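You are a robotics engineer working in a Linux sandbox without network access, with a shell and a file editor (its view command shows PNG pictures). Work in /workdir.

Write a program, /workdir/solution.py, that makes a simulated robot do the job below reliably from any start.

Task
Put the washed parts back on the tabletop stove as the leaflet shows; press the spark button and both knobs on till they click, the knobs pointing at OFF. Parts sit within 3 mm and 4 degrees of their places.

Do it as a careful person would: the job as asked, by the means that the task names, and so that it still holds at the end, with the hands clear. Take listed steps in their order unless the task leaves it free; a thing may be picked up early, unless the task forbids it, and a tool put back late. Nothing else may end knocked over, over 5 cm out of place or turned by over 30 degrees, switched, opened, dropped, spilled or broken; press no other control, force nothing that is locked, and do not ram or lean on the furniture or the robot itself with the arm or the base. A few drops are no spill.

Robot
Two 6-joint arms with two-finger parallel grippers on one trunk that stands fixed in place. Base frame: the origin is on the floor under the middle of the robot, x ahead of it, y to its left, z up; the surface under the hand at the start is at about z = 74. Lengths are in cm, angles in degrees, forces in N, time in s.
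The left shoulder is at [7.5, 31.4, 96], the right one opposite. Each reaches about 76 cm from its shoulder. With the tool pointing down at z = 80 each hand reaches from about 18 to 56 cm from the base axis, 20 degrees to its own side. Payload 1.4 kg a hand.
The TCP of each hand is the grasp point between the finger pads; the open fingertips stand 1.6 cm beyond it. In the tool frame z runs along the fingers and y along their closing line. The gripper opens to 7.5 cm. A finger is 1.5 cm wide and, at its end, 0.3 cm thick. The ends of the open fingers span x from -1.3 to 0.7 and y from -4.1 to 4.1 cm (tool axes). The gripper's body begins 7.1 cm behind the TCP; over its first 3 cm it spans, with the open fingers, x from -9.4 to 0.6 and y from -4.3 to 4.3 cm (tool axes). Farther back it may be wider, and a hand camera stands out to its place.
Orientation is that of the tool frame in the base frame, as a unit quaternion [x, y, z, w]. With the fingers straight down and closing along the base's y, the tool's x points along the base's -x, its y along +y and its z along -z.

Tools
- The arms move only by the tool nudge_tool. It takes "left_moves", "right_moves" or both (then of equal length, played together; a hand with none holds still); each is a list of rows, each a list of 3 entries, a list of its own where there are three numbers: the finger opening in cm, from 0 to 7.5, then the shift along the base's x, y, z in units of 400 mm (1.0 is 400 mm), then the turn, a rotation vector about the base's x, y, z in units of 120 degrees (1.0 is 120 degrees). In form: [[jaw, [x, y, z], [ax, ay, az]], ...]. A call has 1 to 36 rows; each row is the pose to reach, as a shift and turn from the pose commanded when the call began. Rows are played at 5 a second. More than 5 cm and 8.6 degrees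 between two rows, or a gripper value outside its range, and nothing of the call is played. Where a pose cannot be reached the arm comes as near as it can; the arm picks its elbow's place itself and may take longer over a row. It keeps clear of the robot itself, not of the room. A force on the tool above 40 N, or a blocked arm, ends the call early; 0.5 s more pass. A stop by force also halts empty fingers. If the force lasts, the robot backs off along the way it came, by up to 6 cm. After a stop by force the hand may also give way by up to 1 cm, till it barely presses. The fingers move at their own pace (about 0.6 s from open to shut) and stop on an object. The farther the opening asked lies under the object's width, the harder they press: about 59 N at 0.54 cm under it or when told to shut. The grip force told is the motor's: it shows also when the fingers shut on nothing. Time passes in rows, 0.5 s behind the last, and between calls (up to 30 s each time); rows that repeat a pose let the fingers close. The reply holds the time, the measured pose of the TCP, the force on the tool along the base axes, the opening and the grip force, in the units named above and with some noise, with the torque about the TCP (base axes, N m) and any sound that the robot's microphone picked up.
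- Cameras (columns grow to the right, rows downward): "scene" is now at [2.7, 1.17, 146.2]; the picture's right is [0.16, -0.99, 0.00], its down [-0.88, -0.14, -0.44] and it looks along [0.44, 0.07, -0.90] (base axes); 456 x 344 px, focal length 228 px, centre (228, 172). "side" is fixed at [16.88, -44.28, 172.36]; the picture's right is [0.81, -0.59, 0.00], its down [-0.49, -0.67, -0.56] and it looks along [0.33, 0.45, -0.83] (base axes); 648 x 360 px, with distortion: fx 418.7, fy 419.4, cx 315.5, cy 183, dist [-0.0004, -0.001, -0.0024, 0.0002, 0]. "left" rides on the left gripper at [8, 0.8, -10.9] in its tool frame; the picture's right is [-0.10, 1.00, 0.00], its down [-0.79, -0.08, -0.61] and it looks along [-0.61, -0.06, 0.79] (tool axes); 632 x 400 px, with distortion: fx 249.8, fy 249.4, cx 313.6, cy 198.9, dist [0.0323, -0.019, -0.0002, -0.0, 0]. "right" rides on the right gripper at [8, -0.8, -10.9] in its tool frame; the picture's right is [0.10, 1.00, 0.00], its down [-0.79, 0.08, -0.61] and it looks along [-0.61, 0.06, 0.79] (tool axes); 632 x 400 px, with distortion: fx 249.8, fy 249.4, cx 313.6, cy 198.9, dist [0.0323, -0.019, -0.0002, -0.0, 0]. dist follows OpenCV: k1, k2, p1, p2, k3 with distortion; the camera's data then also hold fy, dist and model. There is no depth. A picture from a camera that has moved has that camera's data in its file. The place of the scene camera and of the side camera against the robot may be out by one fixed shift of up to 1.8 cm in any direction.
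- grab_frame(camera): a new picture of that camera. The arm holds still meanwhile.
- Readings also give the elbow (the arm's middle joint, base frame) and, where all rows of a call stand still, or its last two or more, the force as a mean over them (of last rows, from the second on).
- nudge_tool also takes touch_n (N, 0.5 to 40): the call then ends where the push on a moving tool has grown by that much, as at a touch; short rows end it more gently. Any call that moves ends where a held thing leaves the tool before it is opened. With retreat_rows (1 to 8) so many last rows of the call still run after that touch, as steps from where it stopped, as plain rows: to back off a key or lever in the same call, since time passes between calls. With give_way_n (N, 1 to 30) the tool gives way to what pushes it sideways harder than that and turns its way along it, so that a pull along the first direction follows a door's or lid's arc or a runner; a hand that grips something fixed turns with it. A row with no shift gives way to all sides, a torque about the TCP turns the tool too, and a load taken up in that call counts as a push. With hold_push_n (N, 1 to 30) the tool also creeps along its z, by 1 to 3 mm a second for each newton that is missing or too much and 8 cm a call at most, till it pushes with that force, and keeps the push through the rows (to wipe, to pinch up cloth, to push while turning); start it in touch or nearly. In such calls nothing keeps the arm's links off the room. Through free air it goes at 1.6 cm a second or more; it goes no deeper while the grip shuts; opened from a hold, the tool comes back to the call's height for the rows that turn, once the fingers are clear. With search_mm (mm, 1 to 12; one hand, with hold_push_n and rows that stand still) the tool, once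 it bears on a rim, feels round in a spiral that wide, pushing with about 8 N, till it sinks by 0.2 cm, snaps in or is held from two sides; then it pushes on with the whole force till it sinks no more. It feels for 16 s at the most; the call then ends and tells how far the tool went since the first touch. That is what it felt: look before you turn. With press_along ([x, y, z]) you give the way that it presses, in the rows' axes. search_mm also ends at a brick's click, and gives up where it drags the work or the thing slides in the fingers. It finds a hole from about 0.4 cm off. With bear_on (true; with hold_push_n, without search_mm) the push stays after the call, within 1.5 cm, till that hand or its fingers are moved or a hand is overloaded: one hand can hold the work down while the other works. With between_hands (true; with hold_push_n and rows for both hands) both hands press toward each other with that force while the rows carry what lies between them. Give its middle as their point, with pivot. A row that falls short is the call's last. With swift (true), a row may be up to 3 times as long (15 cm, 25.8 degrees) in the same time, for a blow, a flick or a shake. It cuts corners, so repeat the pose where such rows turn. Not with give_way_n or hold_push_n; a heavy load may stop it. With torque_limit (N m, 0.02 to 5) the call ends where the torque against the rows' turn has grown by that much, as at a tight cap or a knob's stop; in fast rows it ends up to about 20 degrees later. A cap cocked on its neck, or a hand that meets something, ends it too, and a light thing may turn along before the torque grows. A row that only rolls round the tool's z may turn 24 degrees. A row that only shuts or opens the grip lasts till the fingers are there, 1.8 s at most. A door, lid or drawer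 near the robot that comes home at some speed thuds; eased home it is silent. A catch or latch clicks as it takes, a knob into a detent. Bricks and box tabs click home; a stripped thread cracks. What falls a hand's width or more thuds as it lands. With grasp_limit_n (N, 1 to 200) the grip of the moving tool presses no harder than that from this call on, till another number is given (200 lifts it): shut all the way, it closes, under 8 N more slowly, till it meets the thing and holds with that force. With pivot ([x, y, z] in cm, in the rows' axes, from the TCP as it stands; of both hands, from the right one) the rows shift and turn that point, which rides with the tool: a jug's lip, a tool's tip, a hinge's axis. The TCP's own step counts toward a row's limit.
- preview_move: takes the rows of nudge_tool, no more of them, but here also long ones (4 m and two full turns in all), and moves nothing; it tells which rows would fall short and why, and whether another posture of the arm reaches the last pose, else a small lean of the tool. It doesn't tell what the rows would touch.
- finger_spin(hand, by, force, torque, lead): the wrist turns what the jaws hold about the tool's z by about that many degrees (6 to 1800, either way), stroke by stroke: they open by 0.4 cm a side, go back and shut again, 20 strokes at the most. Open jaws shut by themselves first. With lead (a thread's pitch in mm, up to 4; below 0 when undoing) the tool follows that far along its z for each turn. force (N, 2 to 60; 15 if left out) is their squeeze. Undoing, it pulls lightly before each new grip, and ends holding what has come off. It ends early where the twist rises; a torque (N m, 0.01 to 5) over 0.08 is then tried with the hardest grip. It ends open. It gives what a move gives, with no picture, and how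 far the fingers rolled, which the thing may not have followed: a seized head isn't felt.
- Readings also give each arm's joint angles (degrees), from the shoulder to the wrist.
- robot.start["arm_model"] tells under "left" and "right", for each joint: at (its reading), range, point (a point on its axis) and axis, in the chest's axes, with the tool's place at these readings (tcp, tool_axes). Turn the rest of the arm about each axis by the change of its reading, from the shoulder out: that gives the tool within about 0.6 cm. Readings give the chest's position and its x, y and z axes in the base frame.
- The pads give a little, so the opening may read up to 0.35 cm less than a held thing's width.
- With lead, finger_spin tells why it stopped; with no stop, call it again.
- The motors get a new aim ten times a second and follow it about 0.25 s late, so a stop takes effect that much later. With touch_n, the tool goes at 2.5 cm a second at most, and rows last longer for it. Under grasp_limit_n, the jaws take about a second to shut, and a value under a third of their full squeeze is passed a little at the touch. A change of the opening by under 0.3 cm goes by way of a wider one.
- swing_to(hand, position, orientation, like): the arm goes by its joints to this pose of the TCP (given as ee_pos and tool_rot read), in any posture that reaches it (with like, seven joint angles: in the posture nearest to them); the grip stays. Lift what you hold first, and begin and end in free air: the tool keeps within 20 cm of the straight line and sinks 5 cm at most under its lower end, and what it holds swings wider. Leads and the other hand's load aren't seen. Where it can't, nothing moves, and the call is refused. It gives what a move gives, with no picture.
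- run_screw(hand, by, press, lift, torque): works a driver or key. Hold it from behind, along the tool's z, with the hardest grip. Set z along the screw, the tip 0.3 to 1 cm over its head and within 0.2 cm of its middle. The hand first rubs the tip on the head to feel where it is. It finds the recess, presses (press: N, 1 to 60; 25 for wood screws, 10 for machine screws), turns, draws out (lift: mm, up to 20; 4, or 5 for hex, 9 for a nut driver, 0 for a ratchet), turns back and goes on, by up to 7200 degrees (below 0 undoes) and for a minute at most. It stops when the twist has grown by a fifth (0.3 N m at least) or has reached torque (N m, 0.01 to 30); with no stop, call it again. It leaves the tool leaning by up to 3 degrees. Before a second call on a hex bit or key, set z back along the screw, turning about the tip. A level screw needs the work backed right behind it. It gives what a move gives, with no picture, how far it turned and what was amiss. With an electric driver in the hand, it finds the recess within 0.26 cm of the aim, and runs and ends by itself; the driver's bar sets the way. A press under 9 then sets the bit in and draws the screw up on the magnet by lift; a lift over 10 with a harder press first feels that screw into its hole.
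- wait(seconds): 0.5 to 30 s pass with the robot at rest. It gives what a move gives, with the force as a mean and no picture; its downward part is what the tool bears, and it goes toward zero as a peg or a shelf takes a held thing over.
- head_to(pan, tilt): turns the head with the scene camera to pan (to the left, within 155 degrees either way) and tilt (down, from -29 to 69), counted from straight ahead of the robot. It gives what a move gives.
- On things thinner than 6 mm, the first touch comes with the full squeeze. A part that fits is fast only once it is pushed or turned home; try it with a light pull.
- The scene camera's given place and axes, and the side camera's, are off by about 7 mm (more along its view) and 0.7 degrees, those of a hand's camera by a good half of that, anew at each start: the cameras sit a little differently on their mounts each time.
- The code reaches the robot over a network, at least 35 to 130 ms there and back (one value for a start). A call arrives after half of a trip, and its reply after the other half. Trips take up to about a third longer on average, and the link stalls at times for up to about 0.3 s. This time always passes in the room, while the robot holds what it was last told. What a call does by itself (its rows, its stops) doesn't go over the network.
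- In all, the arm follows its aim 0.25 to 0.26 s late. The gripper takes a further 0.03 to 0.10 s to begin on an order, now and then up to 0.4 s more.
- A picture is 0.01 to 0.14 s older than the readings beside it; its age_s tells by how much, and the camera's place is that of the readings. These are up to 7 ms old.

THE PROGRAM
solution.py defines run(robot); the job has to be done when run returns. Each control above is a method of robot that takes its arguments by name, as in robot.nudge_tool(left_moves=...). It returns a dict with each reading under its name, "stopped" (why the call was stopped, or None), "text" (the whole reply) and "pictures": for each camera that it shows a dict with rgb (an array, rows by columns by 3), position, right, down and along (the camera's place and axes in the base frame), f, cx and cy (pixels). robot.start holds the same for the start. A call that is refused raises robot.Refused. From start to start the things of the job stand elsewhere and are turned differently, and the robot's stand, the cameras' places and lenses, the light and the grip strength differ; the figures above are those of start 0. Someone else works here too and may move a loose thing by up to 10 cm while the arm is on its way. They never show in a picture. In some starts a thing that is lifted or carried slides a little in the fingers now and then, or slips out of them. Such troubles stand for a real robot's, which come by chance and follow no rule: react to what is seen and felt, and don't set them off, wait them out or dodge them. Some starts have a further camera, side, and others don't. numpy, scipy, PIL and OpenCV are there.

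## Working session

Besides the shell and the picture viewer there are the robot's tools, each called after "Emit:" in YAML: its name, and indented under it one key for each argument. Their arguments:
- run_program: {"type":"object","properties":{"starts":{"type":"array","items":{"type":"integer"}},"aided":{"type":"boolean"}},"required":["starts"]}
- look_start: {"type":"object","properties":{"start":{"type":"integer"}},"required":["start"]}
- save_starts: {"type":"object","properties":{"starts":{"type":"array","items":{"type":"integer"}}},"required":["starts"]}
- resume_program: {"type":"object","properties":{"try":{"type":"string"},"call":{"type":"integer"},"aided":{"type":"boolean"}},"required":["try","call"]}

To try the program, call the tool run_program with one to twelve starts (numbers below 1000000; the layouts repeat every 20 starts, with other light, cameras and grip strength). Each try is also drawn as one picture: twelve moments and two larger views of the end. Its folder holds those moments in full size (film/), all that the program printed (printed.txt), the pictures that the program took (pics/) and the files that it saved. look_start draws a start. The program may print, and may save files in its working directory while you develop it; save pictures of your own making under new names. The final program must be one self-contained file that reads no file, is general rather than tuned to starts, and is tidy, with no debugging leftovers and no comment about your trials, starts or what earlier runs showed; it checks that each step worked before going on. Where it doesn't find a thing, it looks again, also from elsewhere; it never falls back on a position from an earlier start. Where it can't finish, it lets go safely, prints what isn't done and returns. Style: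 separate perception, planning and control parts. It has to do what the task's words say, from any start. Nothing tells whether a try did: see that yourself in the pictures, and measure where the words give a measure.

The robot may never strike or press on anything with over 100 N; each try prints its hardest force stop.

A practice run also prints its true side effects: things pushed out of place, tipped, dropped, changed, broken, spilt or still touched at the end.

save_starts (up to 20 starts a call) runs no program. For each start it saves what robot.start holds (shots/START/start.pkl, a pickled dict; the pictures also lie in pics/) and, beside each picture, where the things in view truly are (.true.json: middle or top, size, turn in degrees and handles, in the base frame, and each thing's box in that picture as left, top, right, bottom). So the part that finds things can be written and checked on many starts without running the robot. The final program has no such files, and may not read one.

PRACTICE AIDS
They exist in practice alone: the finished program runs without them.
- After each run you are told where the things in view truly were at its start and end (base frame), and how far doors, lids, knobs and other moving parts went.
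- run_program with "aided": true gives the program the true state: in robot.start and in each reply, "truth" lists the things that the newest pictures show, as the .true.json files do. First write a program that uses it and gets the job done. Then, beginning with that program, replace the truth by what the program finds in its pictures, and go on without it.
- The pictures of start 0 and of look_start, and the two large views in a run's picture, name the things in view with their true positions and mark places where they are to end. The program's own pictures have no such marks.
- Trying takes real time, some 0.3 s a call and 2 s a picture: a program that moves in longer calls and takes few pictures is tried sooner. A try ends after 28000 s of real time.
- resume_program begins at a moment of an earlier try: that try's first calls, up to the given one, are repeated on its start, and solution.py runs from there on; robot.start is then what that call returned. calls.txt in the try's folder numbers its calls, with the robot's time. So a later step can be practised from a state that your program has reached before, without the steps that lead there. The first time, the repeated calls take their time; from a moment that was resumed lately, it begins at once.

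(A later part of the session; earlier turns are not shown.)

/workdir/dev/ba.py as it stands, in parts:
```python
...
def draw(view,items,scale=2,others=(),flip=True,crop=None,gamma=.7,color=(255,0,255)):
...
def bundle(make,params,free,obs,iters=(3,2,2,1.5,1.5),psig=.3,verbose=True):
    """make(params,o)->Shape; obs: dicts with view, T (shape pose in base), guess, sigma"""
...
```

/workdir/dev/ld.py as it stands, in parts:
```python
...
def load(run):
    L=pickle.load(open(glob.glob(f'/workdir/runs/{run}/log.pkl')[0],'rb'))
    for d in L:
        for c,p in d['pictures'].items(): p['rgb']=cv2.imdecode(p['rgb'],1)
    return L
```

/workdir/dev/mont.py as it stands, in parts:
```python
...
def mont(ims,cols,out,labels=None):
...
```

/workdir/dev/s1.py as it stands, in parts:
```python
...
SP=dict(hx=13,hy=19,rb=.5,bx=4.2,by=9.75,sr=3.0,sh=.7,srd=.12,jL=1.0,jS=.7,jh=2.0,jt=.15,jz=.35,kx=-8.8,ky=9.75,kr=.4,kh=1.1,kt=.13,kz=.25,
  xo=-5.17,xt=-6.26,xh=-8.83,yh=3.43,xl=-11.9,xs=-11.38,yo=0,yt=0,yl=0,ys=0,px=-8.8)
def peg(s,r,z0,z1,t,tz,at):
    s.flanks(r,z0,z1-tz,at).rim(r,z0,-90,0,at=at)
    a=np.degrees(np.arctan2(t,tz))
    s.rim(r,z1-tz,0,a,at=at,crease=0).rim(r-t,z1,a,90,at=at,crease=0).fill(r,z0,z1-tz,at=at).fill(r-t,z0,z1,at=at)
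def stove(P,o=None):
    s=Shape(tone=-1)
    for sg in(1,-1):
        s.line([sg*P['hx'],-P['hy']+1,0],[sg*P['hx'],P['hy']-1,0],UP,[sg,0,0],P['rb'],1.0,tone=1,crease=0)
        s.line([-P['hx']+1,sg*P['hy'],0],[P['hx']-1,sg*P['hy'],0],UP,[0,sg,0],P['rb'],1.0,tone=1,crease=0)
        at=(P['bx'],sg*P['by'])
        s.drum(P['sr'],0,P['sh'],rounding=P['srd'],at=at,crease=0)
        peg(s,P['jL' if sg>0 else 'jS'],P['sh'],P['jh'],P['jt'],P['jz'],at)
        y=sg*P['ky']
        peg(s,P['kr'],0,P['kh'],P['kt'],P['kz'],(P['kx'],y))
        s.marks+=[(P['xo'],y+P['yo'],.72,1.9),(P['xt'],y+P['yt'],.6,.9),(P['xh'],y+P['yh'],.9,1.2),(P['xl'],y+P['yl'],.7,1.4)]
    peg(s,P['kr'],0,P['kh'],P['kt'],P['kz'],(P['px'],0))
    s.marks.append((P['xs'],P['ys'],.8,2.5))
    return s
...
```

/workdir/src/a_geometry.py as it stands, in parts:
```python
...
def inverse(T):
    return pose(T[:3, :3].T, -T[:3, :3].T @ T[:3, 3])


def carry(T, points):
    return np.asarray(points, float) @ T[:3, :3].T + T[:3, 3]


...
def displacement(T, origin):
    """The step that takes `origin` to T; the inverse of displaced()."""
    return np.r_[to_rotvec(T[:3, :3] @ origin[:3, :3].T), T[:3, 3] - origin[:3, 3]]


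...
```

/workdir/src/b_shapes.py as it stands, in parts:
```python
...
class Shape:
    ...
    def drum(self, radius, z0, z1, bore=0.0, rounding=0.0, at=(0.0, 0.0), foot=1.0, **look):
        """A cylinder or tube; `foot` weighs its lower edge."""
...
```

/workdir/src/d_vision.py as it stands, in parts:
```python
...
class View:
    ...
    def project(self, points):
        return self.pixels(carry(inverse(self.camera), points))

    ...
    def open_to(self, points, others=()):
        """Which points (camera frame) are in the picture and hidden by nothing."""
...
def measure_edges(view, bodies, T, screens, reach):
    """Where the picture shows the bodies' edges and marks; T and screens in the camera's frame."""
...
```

View /workdir/v/a.png

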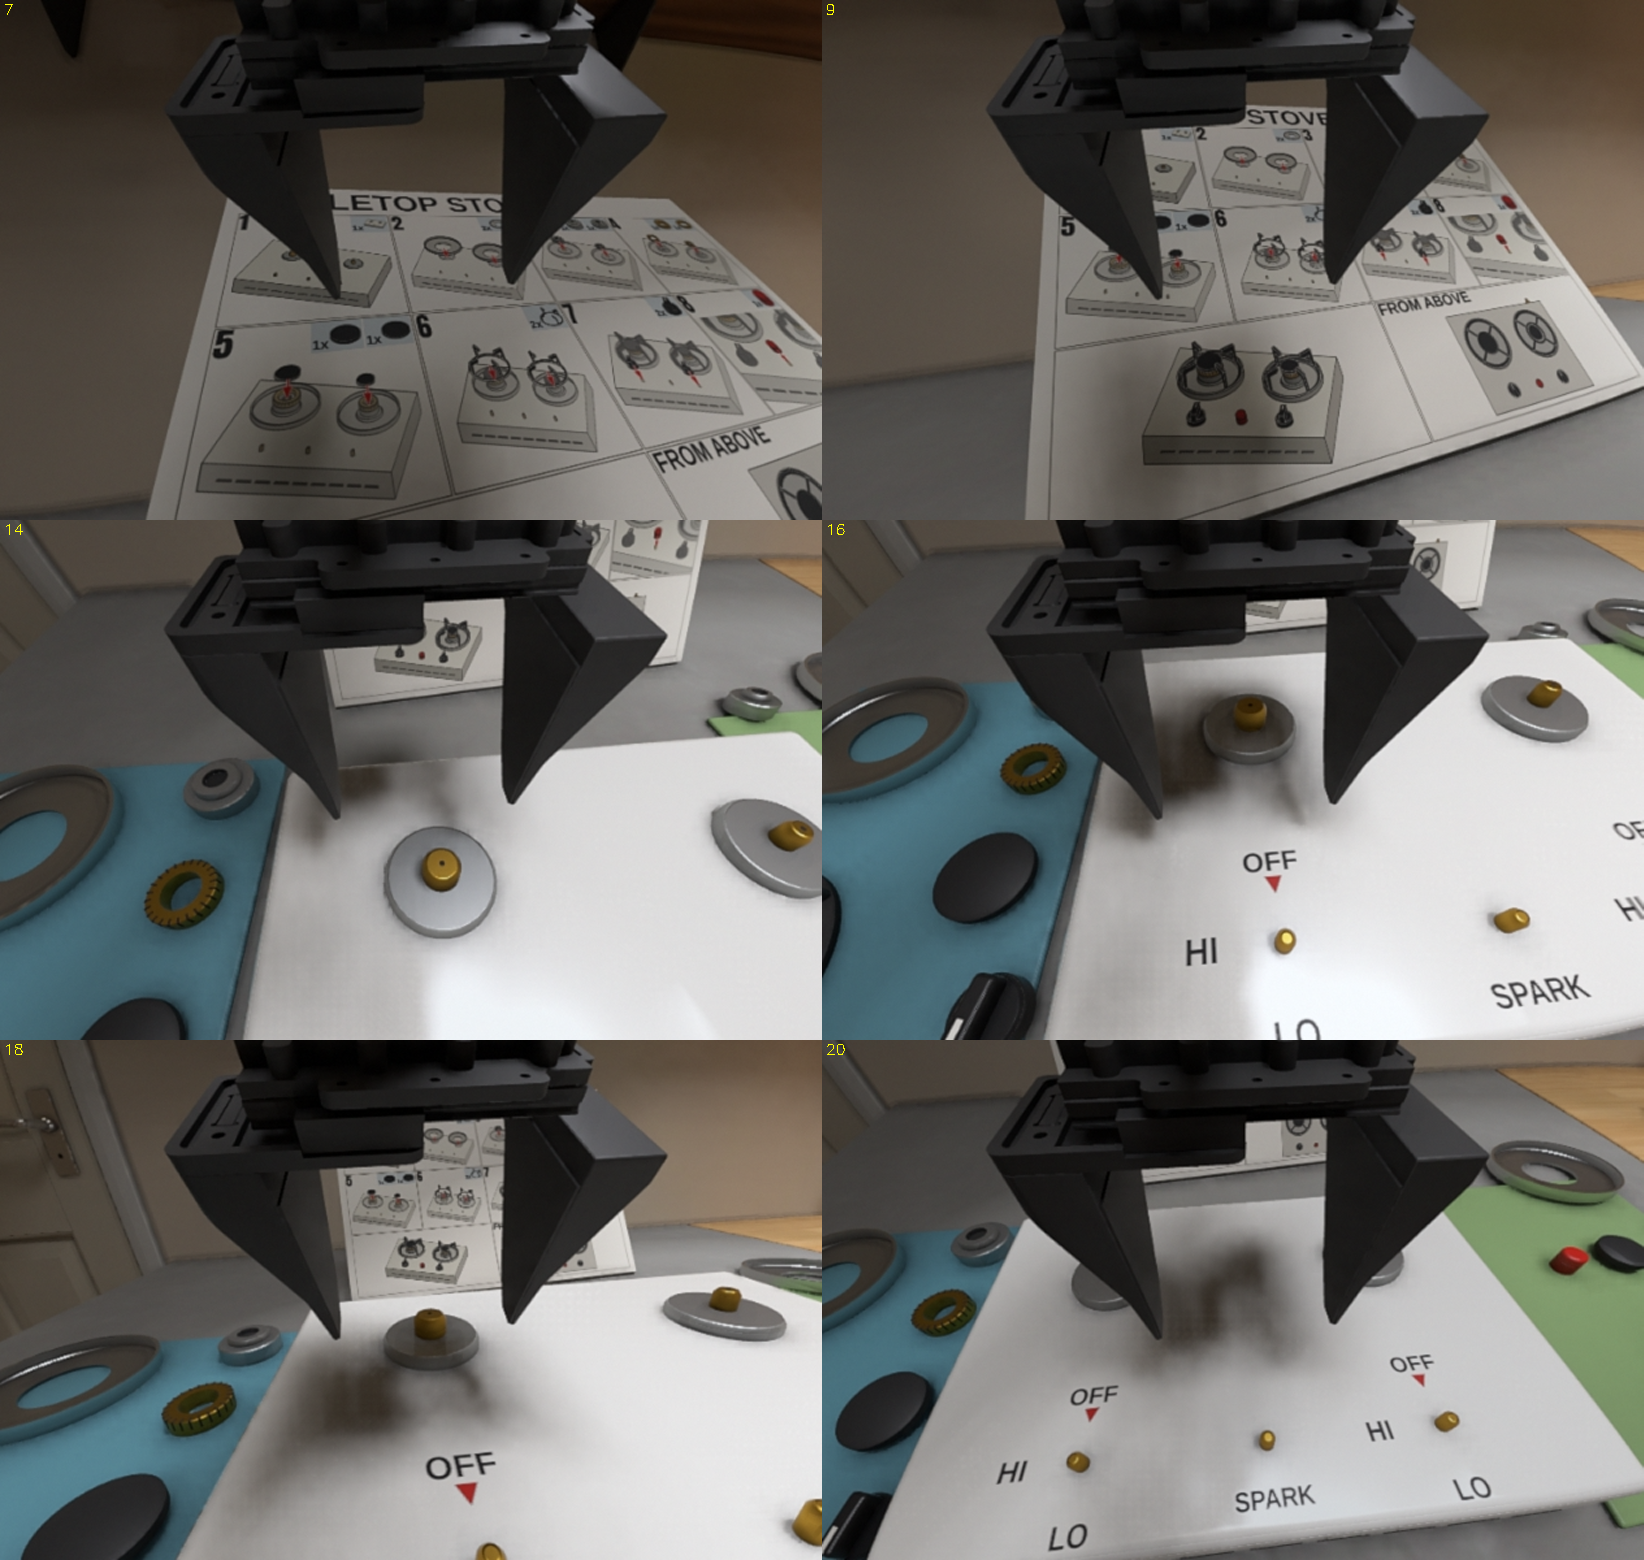

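View /workdir/v/b.png

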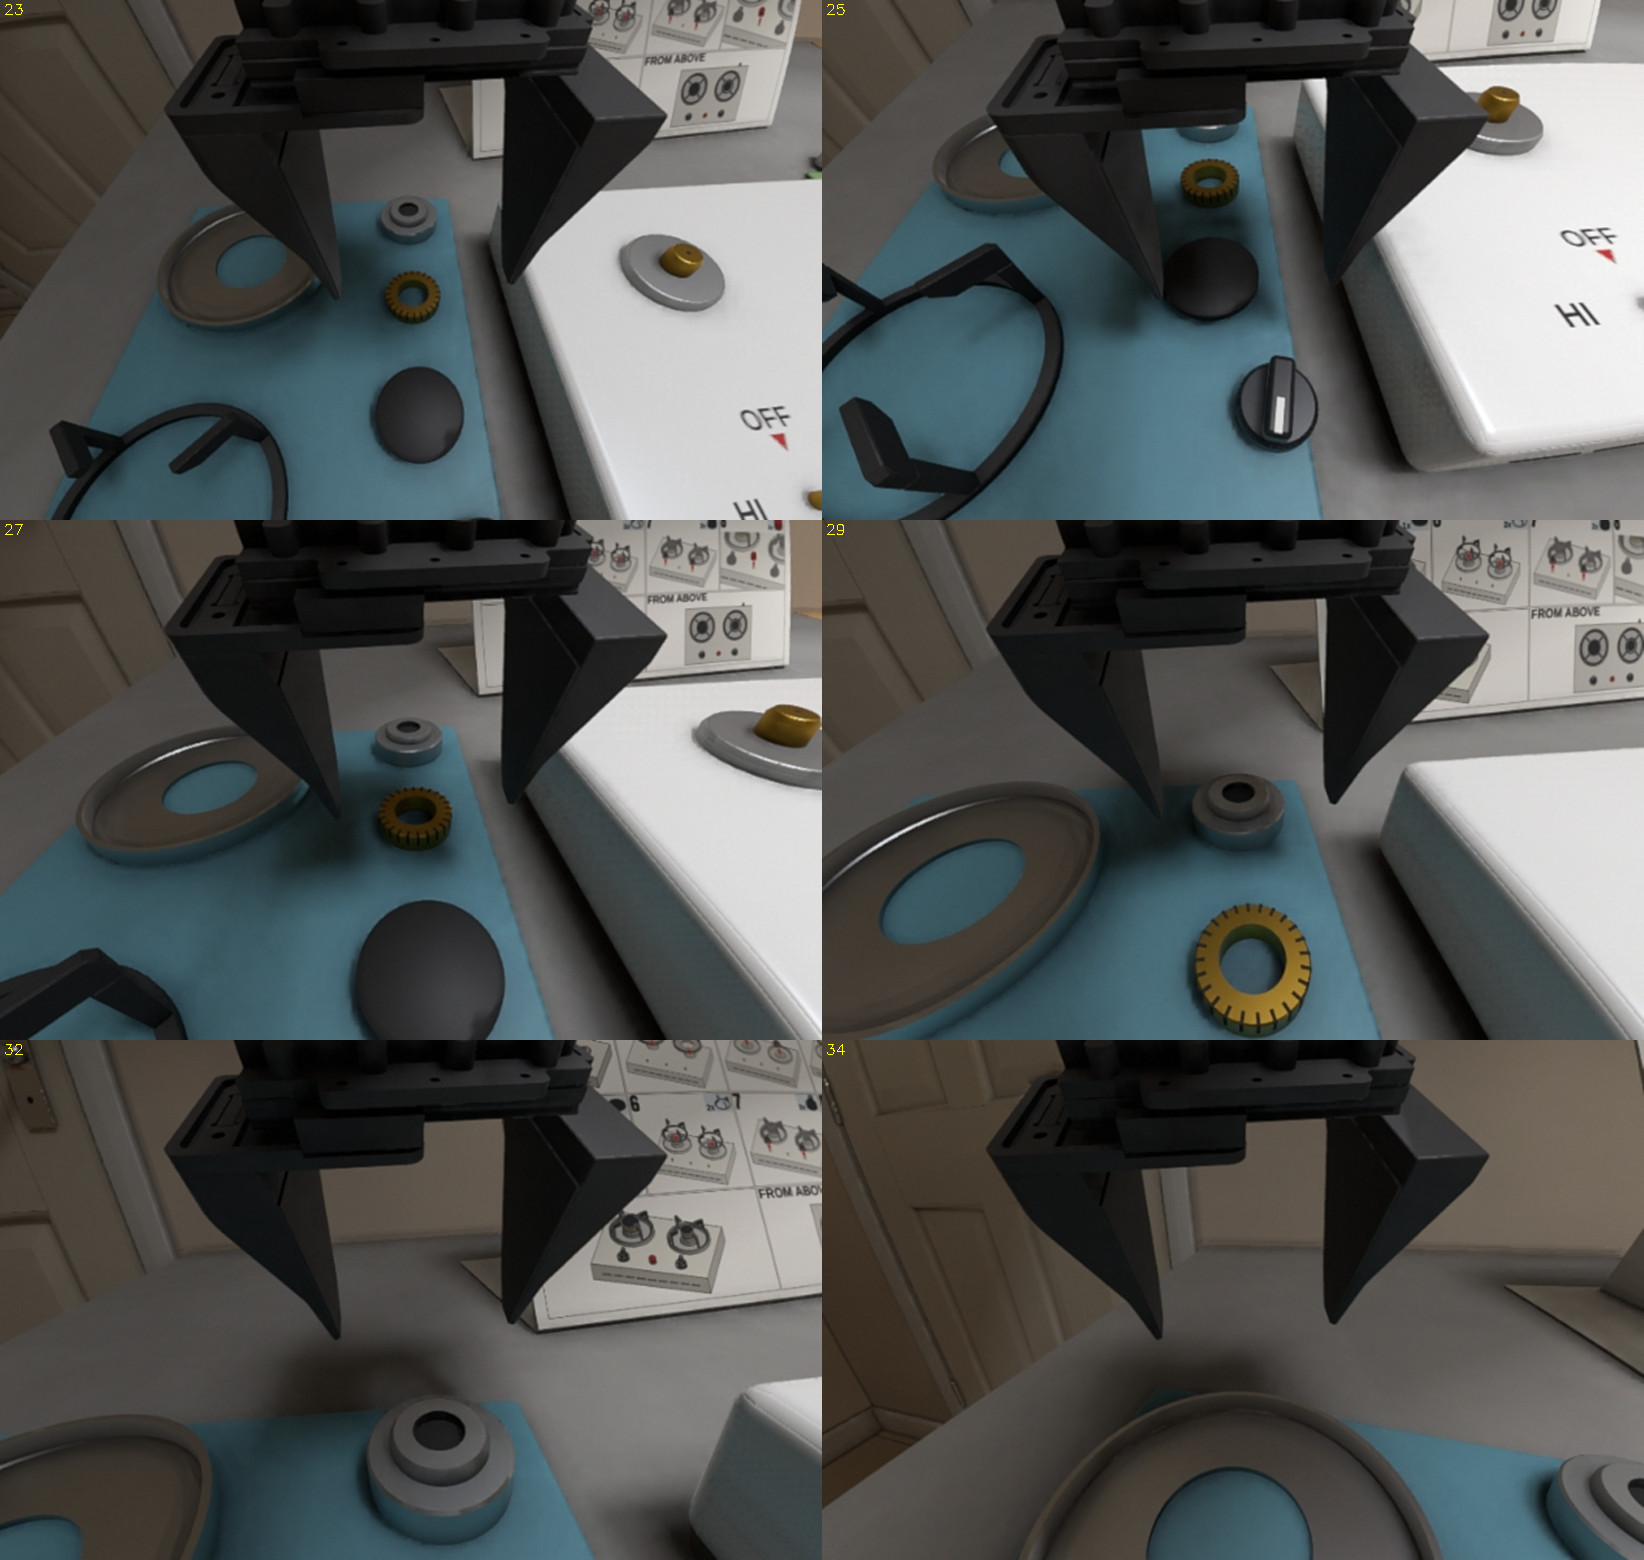

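View /workdir/v/c.png

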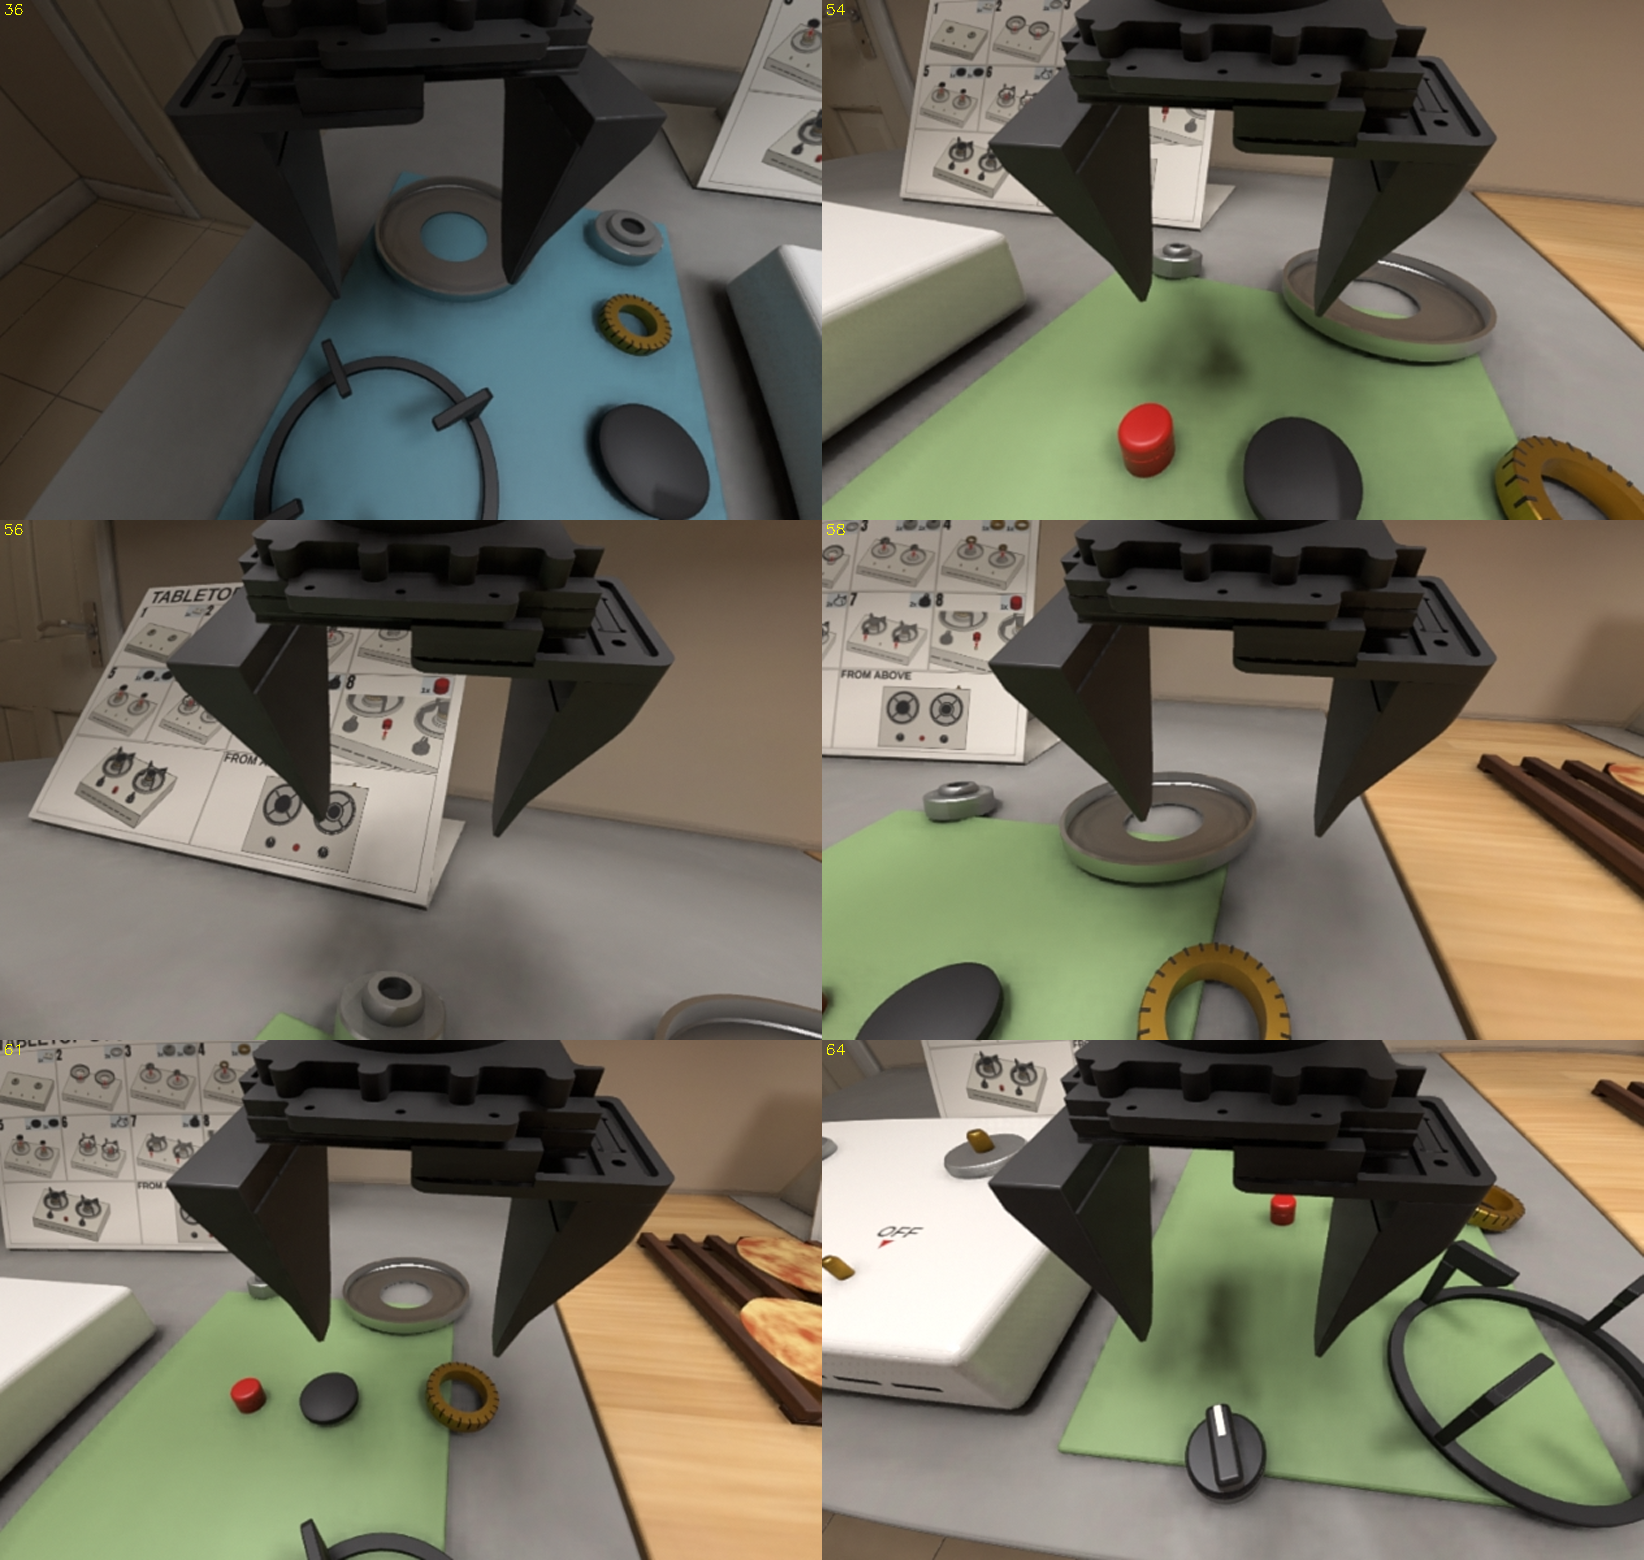

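```bash
cd /workdir && cat > dev/s2.py <<'EOF'
src=open('/workdir/dev/s1.py').read().split("if __name__")[0]; exec(src)
obs=pickle.load(open('dev/sobs.pkl','rb'))
print(len(obs))
obs=[o for o in obs if o['tag']!='small' and o['support']>.4]
print(len(obs))
free=['bx','by','sr','sh','srd','jL','jS','jh','kx','ky','kr','kh','xo','xt','xh','yh','xl','xs','yo','yt','yl','ys','px','rb']
t=time.time() if 'time' in dir() else 0
P=bundle(stove,SP,free,obs,iters=(4,3,3,2,2,2,1.5,1.5))
pickle.dump((P,obs),open('dev/sobs2.pkl','wb'))
S=stove(P)
for o in obs:
    true=o['G']@inverse(o['T'])@o['view'].camera@inverse(o['mount']); dd=displacement(true,o['tool'])
    print(o['name'],np.degrees(dd[:3]).round(2),dd[3:].round(2),round(o['med'],2))
EOF
time python3 dev/s2.py
python3 - <<'EOF'
import json,glob,collections
S=collections.defaultdict(set)
for f in glob.glob('/workdir/shots/*/pics/*.true.json'):
    for t in json.load(open(f))['things']: S[t['name']].add(tuple(t['size']))
for k,v in S.items(): print(k,v)
EOF
```

```text
140
92
reach 4 median 0.409
reach 3 median 0.148
reach 3 median 0.11
reach 2 median 0.107
reach 2 median 0.106
reach 2 median 0.107
reach 1.5 median 0.106
reach 1.5 median 0.106
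bx=3.980, by=9.510, sr=2.999, sh=0.802, srd=0.414, jL=0.983, jS=0.678, jh=2.037, kx=-8.837, ky=9.513, kr=0.384, kh=1.147, xo=-5.123, xt=-6.177, xh=-8.814, yh=3.428, xl=-11.875, xs=-11.307, yo=0.085, yt=-0.009, yl=-0.010, ys=0.064, px=-8.838, rb=0.854
 sd [0.004 0.003 0.002 0.005 0.01  0.003 0.003 0.006 0.003 0.003 0.002 0.007 0.003 0.003 0.004 0.003 0.004 0.005 0.003 0.003 0.004 0.006 0.004 0.01 ]
('003_start2', 'left', 7) [5.2  0.99 1.17] [ 0.6   0.94 -0.55] 0.1
('003_start2', 'left', 17) [5.1  1.03 1.88] [ 0.27  1.13 -1.18] 0.07
('003_start2', 'left', 19) [4.88 2.2  1.3 ] [ 0.23  0.71 -0.56] 0.09
('003_start2', 'left', 21) [4.15 2.24 1.64] [-0.07  0.43 -0.83] 0.09
('003_start2', 'left', 23) [5.08 0.73 1.57] [ 0.3   1.01 -0.76] 0.11
('003_start2', 'left', 25) [5.21 0.47 0.72] [ 0.45  0.71 -0.24] 0.08
('003_start2', 'left', 27) [4.98 2.1  1.57] [ 0.11  0.82 -0.71] 0.12
('003_start2', 'left', 37) [4.15 2.47 2.03] [-0.04  0.6  -0.93] 0.11
('003_start2', 'left', 39) [5.29 1.17 0.87] [ 0.48  0.81 -0.61] 0.08
('003_start2', 'left', 41) [ 5.94 -0.43 -1.37] [-0.04  0.84 -1.65] 0.36
('003_start2', 'left', 43) [4.44 2.02 1.35] [ 0.14  0.48 -0.73] 0.1
('003_start2', 'left', 45) [5.08 2.01 2.33] [ 0.3   1.17 -1.16] 0.11
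('003_start2', 'left', 47) [4.75 2.08 1.4 ] [ 0.1   0.61 -0.51] 0.08
('003_start2', 'left', 57) [5.26 0.38 1.47] [ 0.36  1.22 -0.82] 0.1
('003_start2', 'left', 59) [ 5.44 -0.22  1.26] [ 0.83  1.15 -0.41] 0.09
('003_start2', 'left', 61) [5.23 0.95 1.52] [ 0.46  1.11 -0.41] 0.09
('003_start2', 'left', 63) [5.15 1.45 1.08] [ 0.31  0.74 -0.4 ] 0.11
('003_start2', 'left', 65) [5.01 0.82 1.31] [ 0.47  0.89 -0.22] 0.09
('003_start2', 'left', 67) [5.19 1.61 0.89] [ 0.35  0.69 -0.42] 0.1
('003_start2', 'left', 77) [6.99 3.91 1.88] [-0.71  1.81 -2.7 ] 0.1
('003_start2', 'left', 79) [4.96 1.93 1.36] [ 0.13  0.82 -0.64] 0.1
('003_start2', 'left', 81) [5.47 1.39 1.67] [ 0.23  1.15 -0.73] 0.11
('003_start2', 'left', 83) [4.7  1.27 2.13] [ 0.44  1.1  -1.11] 0.1
('003_start2', 'right', 89) [-0.61  0.2  -0.59] [ 0.1  -0.32 -0.79] 0.09
('003_start2', 'right', 99) [-0.3   0.42 -0.27] [-0.12 -0.14 -0.73] 0.09
('003_start2', 'right', 101) [-0.43  0.33 -0.23] [-0.13 -0.16 -0.83] 0.09
('003_start2', 'right', 103) [-0.74  0.16 -0.63] [ 0.02 -0.4  -0.83] 0.09
('003_start2', 'right', 105) [-0.49  0.17 -0.61] [-0.03 -0.33 -0.64] 0.09
('003_start2', 'right', 107) [-0.42  0.35 -0.21] [-0.11 -0.16 -0.62] 0.08
('003_start2', 'right', 109) [-0.27  0.51 -0.39] [-0.04 -0.31 -0.73] 0.1
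('003_start2', 'right', 119) [-0.06  0.45 -0.11] [-0.14 -0.05 -0.71] 0.13
('003_start2', 'right', 121) [-0.51  0.27 -0.64] [-0.   -0.26 -0.67] 0.07
('003_start2', 'right', 123) [-0.22  0.3  -0.34] [-0.16  0.01 -0.64] 0.08
('003_start2', 'right', 125) [-1.02  0.2  -0.38] [-0.05 -0.28 -0.93] 0.08
('003_start2', 'right', 127) [-0.26  0.53 -0.41] [-0.02 -0.33 -0.7 ] 0.11
('003_start2', 'right', 129) [ 0.08  0.35 -0.29] [ 0.   -0.08 -0.67] 0.1
('003_start2', 'right', 139) [-0.68  0.26 -0.57] [-0.05 -0.28 -0.76] 0.08
('003_start2', 'right', 141) [-0.5  -0.09 -0.69] [ 0.07 -0.3  -0.82] 0.09
('003_start2', 'right', 143) [-0.47  0.38 -0.26] [-0.14 -0.09 -0.68] 0.1
('003_start2', 'right', 145) [-0.77  0.25 -0.32] [-0.1  -0.25 -0.84] 0.1
('003_start2', 'right', 147) [-0.18  0.27 -0.54] [-0.04 -0.23 -0.6 ] 0.14
('003_start2', 'right', 149) [-0.52  0.33 -0.14] [-0.19 -0.09 -0.89] 0.07
('003_start2', 'right', 159) [-0.36  0.4  -0.47] [-0.07 -0.25 -0.68] 0.09
('003_start2', 'right', 161) [-0.7   0.3  -0.26] [-0.1  -0.23 -0.86] 0.1
('003_start2', 'right', 163) [-0.37  0.33 -0.07] [-0.15 -0.11 -0.76] 0.13
('003_start2', 'right', 165) [-0.42  0.35 -0.26] [-0.14 -0.14 -0.74] 0.1
('003_start7', 'left', 7) [-0.97  1.12 -2.13] [ 0.04  0.35 -0.61] 0.09
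('003_start7', 'left', 17) [-0.37  0.75 -2.8 ] [-0.23  0.23 -0.6 ] 0.11
('003_start7', 'left', 19) [-0.97  1.3  -2.31] [-0.03  0.09 -0.65] 0.07
('003_start7', 'left', 21) [-1.08  0.65 -2.39] [-0.01  0.13 -0.49] 0.08
('003_start7', 'left', 23) [-0.54  1.39 -2.5 ] [ 0.04  0.43 -0.73] 0.09
('003_start7', 'left', 25) [ 0.46  1.38 -2.54] [ 0.11  0.38 -0.93] 0.14
('003_start7', 'left', 27) [-0.93  1.96 -2.36] [-0.4  -0.08 -0.66] 0.06
('003_start7', 'left', 37) [-1.43  0.88 -2.38] [-0.09  0.1  -0.46] 0.1
('003_start7', 'left', 39) [-0.06  1.13 -2.72] [-0.06  0.39 -0.8 ] 0.1
('003_start7', 'left', 41) [-0.87  1.43 -1.97] [ 0.15  0.14 -0.76] 0.08
('003_start7', 'left', 43) [ 0.27  0.85 -2.67] [ 0.14  0.37 -0.89] 0.11
('003_start7', 'left', 45) [ 0.47  0.94 -2.86] [-0.11  0.39 -0.87] 0.1
('003_start7', 'left', 47) [-0.23  0.03 -2.57] [ 0.15  0.22 -0.75] 0.09
('003_start7', 'left', 57) [-0.92  1.9  -2.34] [-0.34 -0.12 -0.58] 0.1
('003_start7', 'left', 59) [-1.09  1.06 -2.11] [ 0.07  0.22 -0.59] 0.12
('003_start7', 'left', 61) [-0.8   1.42 -2.12] [ 0.22  0.07 -0.82] 0.07
('003_start7', 'left', 63) [-0.97  0.55 -2.6 ] [-0.    0.18 -0.56] 0.1
('003_start7', 'left', 65) [-1.5   0.83 -2.25] [ 0.07  0.04 -0.46] 0.11
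('003_start7', 'left', 67) [-0.72  1.19 -2.32] [ 0.1   0.09 -0.73] 0.1
('003_start7', 'left', 77) [-1.43  1.94 -2.15] [-0.42 -0.23 -0.68] 0.12
('003_start7', 'left', 79) [-1.36  1.9  -1.93] [-0.38 -0.14 -0.65] 0.07
('003_start7', 'left', 81) [-0.05  0.31 -2.47] [ 0.26  0.55 -0.83] 0.1
('003_start7', 'left', 83) [-0.58  0.52 -2.15] [ 0.2   0.13 -0.71] 0.09
('003_start7', 'right', 89) [-1.99  0.53  0.86] [ 0.35 -0.62 -0.81] 0.22
('003_start7', 'right', 99) [-2.28  1.31  0.71] [ 0.1  -0.51 -0.96] 0.17
('003_start7', 'right', 101) [-1.72  1.23  0.85] [ 0.06 -0.48 -0.79] 0.16
('003_start7', 'right', 103) [-2.76  0.45  1.03] [ 0.1  -0.65 -1.18] 0.16
('003_start7', 'right', 105) [-1.65  0.86  0.88] [ 0.25 -0.52 -0.65] 0.19
('003_start7', 'right', 107) [-1.77  0.83  0.9 ] [ 0.02 -0.43 -0.88] 0.15
('003_start7', 'right', 109) [-2.55  0.73  1.12] [ 0.03 -0.57 -1.13] 0.22
('003_start7', 'right', 119) [-2.65  0.56  0.94] [ 0.15 -0.65 -1.18] 0.19
('003_start7', 'right', 121) [-1.28  1.63  1.04] [-0.04 -0.45 -0.77] 0.1
('003_start7', 'right', 123) [-1.75  1.09  0.62] [ 0.05 -0.54 -0.72] 0.19
('003_start7', 'right', 125) [-1.86  0.79  0.98] [ 0.22 -0.48 -0.73] 0.12
('003_start7', 'right', 127) [-0.99  1.38  1.24] [-0.01 -0.3  -0.71] 0.09
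('003_start7', 'right', 129) [-2.46  0.48  0.98] [ 0.26 -0.67 -1.02] 0.18
('003_start7', 'right', 139) [-2.66  0.35  0.95] [ 0.23 -0.56 -1.25] 0.14
('003_start7', 'right', 141) [-2.49  0.84  1.1 ] [-0.01 -0.49 -1.08] 0.16
('003_start7', 'right', 143) [-2.12  0.46  0.88] [ 0.17 -0.54 -1.01] 0.18
('003_start7', 'right', 145) [-1.68  0.67  1.03] [ 0.16 -0.34 -0.7 ] 0.16
('003_start7', 'right', 147) [-2.17  0.93  1.24] [-0.07 -0.35 -0.87] 0.18
('003_start7', 'right', 149) [-2.34  0.44  0.86] [ 0.33 -0.73 -0.93] 0.14
('003_start7', 'right', 159) [-2.26  0.99  1.29] [-0.03 -0.36 -0.86] 0.19
('003_start7', 'right', 161) [-2.2   0.52  0.79] [ 0.19 -0.6  -0.87] 0.22
('003_start7', 'right', 163) [-2.26  0.58  0.95] [ 0.25 -0.59 -0.9 ] 0.18
('003_start7', 'right', 165) [-2.53  0.52  0.72] [ 0.22 -0.64 -1.06] 0.19
tabletop stove {(38.0, 27.3, 8.7)}
drip pan {(14.6, 14.6, 1.4)}
pan support {(13.5, 13.5, 5.4)}
large burner head {(5.6, 5.6, 2.2)}
large flame ring {(5.8, 5.8, 1.3)}
large burner cap {(5.8, 5.8, 1.4)}
small burner head {(4.3, 4.3, 2.2)}
small flame ring {(4.5, 4.5, 1.3)}
small burner cap {(4.5, 4.5, 1.4)}
stove knob {(3.8, 3.8, 2.8)}
spark button {(2.2, 2.2, 2.0)}
teal draining board {(27.0, 35.0, 0.6)}
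green draining board {(27.0, 35.0, 0.6)}
real	0m22.624s
user	0m17.984s
sys	0m4.796s
```

```bash
cd /workdir && cat > dev/t2.py <<'EOF'
src=open('/workdir/dev/s1.py').read().split("if __name__")[0]; exec(src)
P,obs=pickle.load(open('dev/sobs2.pkl','rb'))
S=stove(P)
ims=[]
def pick(pt,n):
    L=[]
    for o in obs:
        v=o['view']; w=carry(o['T'],pt); c=carry(inverse(v.camera),w)
        if o['med']<.12 and v.open_to(c[None]+np.array([[0,0,0],[2,0,0],[-2,0,0],[0,2,0],[0,-2,0]])).all(): L.append((np.linalg.norm(c),id(o),o))
    L.sort(); return [x[2] for x in L[:n]]
for pt,h in (([4,9.5,1],50),([4,-9.5,1],50)):
    for o in pick(pt,4): ims.append(draw(o['view'],[(S,o['T'])],4,crop=(carry(o['T'],pt),h)))
for pt,h in (([-8.8,9.5,.5],20),([-8.8,0,.5],20)):
    for o in pick(pt,4): ims.append(draw(o['view'],[(S,o['T'])],10,crop=(carry(o['T'],pt),h)))
mont(ims,4,'v/a.png')
EOF
python3 dev/t2.py
```

```text
(no output)
```

View /workdir/v/a.png

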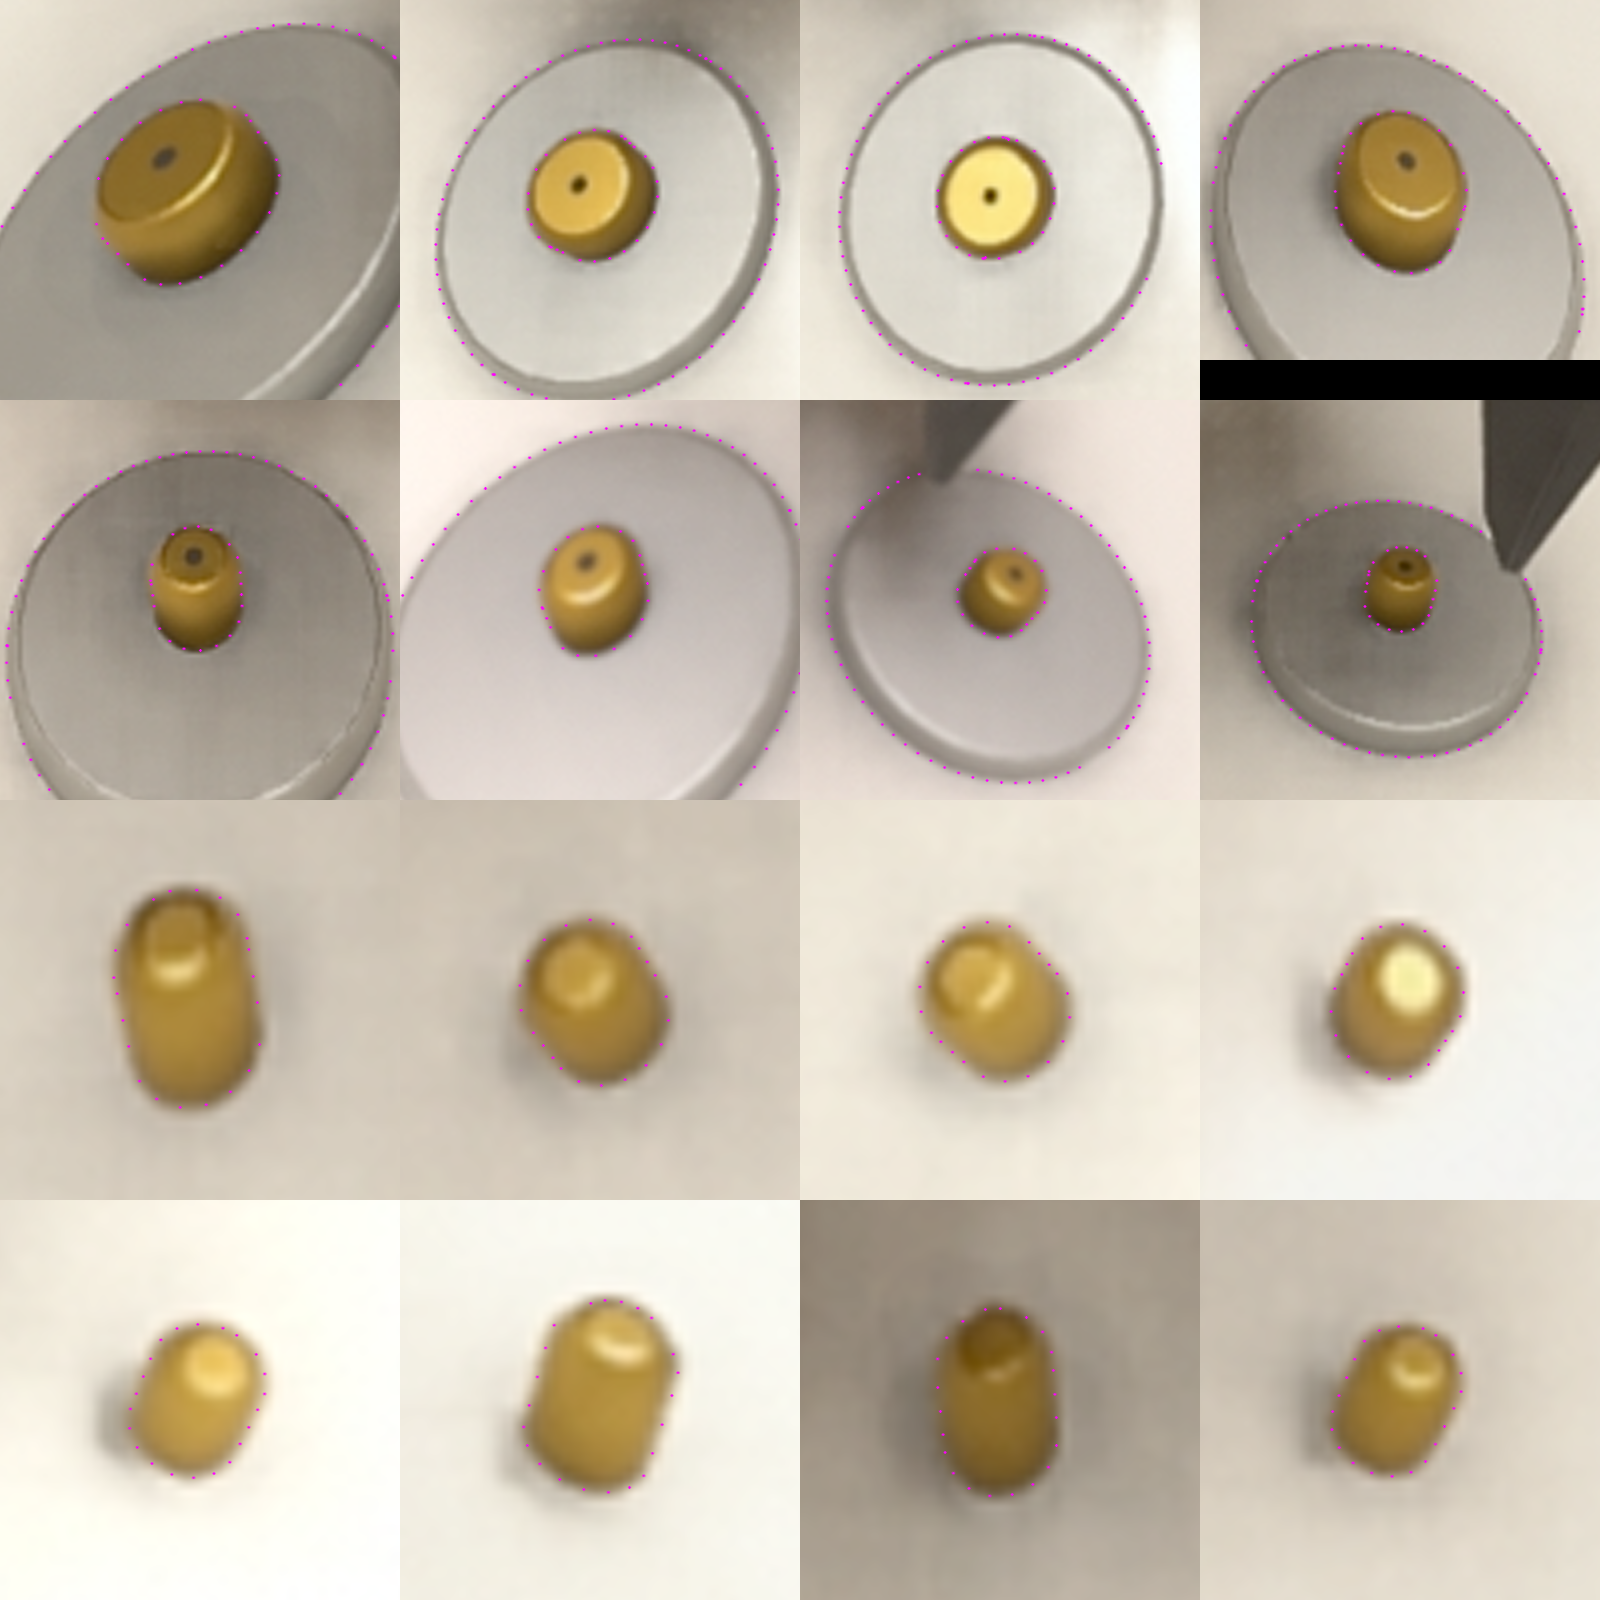

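```bash
cd /workdir && cat > dev/s3.py <<'EOF'
src=open('/workdir/dev/s1.py').read().split("if __name__")[0].replace("s.drum(P['sr'],0,P['sh'],rounding=P['srd'],at=at,crease=0)","peg(s,P['sr'],0,P['sh'],P['st'],P['sz'],at)"); exec(src)
P,obs=pickle.load(open('dev/sobs2.pkl','rb'))
obs=[o for o in obs if o['med']<.25 and o['name'] not in(('003_start2','left',77),)]
P.update(st=.2,sz=.35,sh=.75,jt=.2,jz=.4,jh=2.1,kt=.16,kz=.3,kh=1.2)
free=['bx','by','sr','sh','st','jL','jS','jh','jt','jz','kx','ky','kr','kh','kt','xo','xt','xh','yh','xl','xs','yo','yt','yl','ys','rb']
P=bundle(stove,P,free,obs,iters=(2,2,2,1.5,1.5))
pickle.dump((P,obs),open('dev/sobs3.pkl','wb'))
S=stove(P)
# lens: per camera linear estimate of f scale, centre, k1 with poses free
import collections
G=collections.defaultdict(lambda:[np.zeros((5,5)),np.zeros(5)])
for o in obs:
    v=o['view'];T=o['T']
    P_,n,tg,w,cl=measure_edges(v,[(S,np.eye(4))],inverse(v.camera)@T,[],1.5)
    W=carry(T,P_);px=v.project(W);off=((tg-px)*n).sum(1)
    sl=np.stack([((v.project(W+.01*a)-px)*n).sum(1)/.01 for a in np.eye(3)],1)
    J=np.c_[np.cross(W-T[:3,3],sl),sl]; d=px-v.centre; r2=((d/v.focal)**2).sum(1)
    K=np.c_[d[:,0]*n[:,0],d[:,1]*n[:,1],n,(d*n).sum(1)*r2]
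    w=w*cl/(1+(off/.6)**2)**2/.04
    A=J.T@(J*w[:,None])+1e-6*np.eye(6);B=J.T@(K*w[:,None]);Ai=np.linalg.inv(A)
    g=G[o['name'][:2]]; g[0]+=K.T@(K*w[:,None])-B.T@Ai@B; g[1]+=K.T@(w*off)-B.T@Ai@(J.T@(w*off))
np.set_printoptions(precision=4)
for k,(A,b) in G.items(): print(k,np.linalg.solve(A,b),np.sqrt(np.diag(np.linalg.inv(A))))
EOF
time python3 dev/s3.py
```

```text
reach 2 median 0.122
reach 2 median 0.105
reach 2 median 0.104
reach 1.5 median 0.104
reach 1.5 median 0.103
bx=3.986, by=9.511, sr=3.003, sh=0.779, st=0.209, jL=0.979, jS=0.674, jh=2.052, jt=0.164, jz=0.367, kx=-8.837, ky=9.514, kr=0.383, kh=1.213, kt=0.193, xo=-5.122, xt=-6.176, xh=-8.814, yh=3.428, xl=-11.875, xs=-11.307, yo=0.085, yt=-0.008, yl=-0.010, ys=0.064, rb=0.854
 sd [0.004 0.003 0.002 0.005 0.004 0.003 0.003 0.015 0.012 0.022 0.003 0.003 0.002 0.01  0.011 0.003 0.003 0.003 0.003 0.004 0.004 0.003 0.003 0.004 0.006 0.01 ]
('003_start2', 'left') [-0.0006  0.0011 -0.2705 -0.8358 -0.0001] [0.001  0.0008 0.0531 0.3585 0.0002]
('003_start2', 'right') [-0.0015  0.0003 -0.1739 -1.0479 -0.0002] [0.0008 0.0009 0.0518 0.3718 0.0002]
('003_start7', 'left') [-0.0033 -0.0017 -0.4271 -1.2784 -0.0002] [0.0011 0.001  0.0587 0.3874 0.0002]
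('003_start7', 'right') [ 0.0057 -0.0016 -0.2009  2.6879  0.0004] [0.0009 0.0009 0.055  0.4394 0.0002]
real	0m15.397s
user	0m13.185s
sys	0m2.406s
```

```bash
cd /workdir && python3 - <<'EOF'
import pickle,numpy as np
s=pickle.load(open('shots/0/start.pkl','rb'))
print(s.keys())
for k,v in s['arm_model']['left'].items():
    if k=='joints':
        for j in v: print(j)
    else: print(k,v)
print(s['text'][:3000])
EOF
```

```text
dict_keys(['stopped', 'text', 't', 'left_ee_pos', 'left_tool_rot', 'left_wrist_force', 'left_torque', 'left_grip_width', 'left_grip_force', 'left_joint angles', 'left_elbow', 'right_ee_pos', 'right_tool_rot', 'right_wrist_force', 'right_torque', 'right_grip_width', 'right_grip_force', 'right_joint angles', 'right_elbow', 'chest position', 'chest axes', 'head pan, tilt', 'pictures', 'arm_model'])
at [-42.92, 3.69, 0.0, 99.01, 77.05, 90.4, -42.82]
range [[-148.0, 173.0], [-88.0, 118.0], [0.0, 0.0], [2.0, 175.0], [-88.0, 88.0], [2.0, 178.0], [-118.0, 118.0]]
point [[6.0, 30.0, -4.09], [7.47, 31.36, 0.0], [7.47, 31.36, 0.0], [8.71, 32.52, 26.35], [27.18, 49.69, 26.81], [30.09, 52.4, 19.43], [27.2, 49.74, 15.88]]
axis [[0.0, 0.0, -1.0], [-0.6809, 0.7323, 0.0], [0.0, 0.0, 0.0], [-0.6809, 0.7323, 0.0], [-0.6809, 0.7323, 0.0], [0.7323, 0.6809, 0.0043], [0.0016, -0.0081, 1.0]]
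slides [False, False, False, False, False, False, False]
tcp [22.77, 49.84, 2.79]
tool_axes [[-1.0, -0.0017, 0.0016], [-0.0017, 1.0, 0.0081], [-0.0016, 0.0081, -1.0]]
t: 0.0
left_ee_pos: [22.77, 49.85, 98.79]
left_tool_rot: [-0.001, 1.0, 0.004, -0.001]
left_wrist_force: [0.9, 0.5, 0.5]
left_torque: [0.02, 0.02, 0.02]
left_grip_width: 7.51
left_grip_force: 0.1
left_joint angles: [-42.9, 3.7, 0.0, 99.0, 77.1, 90.4, -42.8]
left_elbow: [8.51, 32.63, 121.99]
right_ee_pos: [28.74, -42.13, 98.92]
right_tool_rot: [0.003, 1.0, -0.005, 0.001]
right_wrist_force: [0.2, 0.0, -0.3]
right_torque: [0.0, 0.0, 0.0]
right_grip_width: 7.5
right_grip_force: 0.0
right_joint angles: [-23.9, 5.1, 0.0, 97.1, 77.4, 90.5, -23.6]
right_elbow: [10.03, -31.82, 122.22]
chest position: [-0.0, -0.02, 95.98]
chest axes: [[1.0, 0.0004, 0.0], [-0.0004, 1.0, 0.0], [0.0, 0.0, 1.0]]
head pan, tilt: [9.1, 63.6]
```

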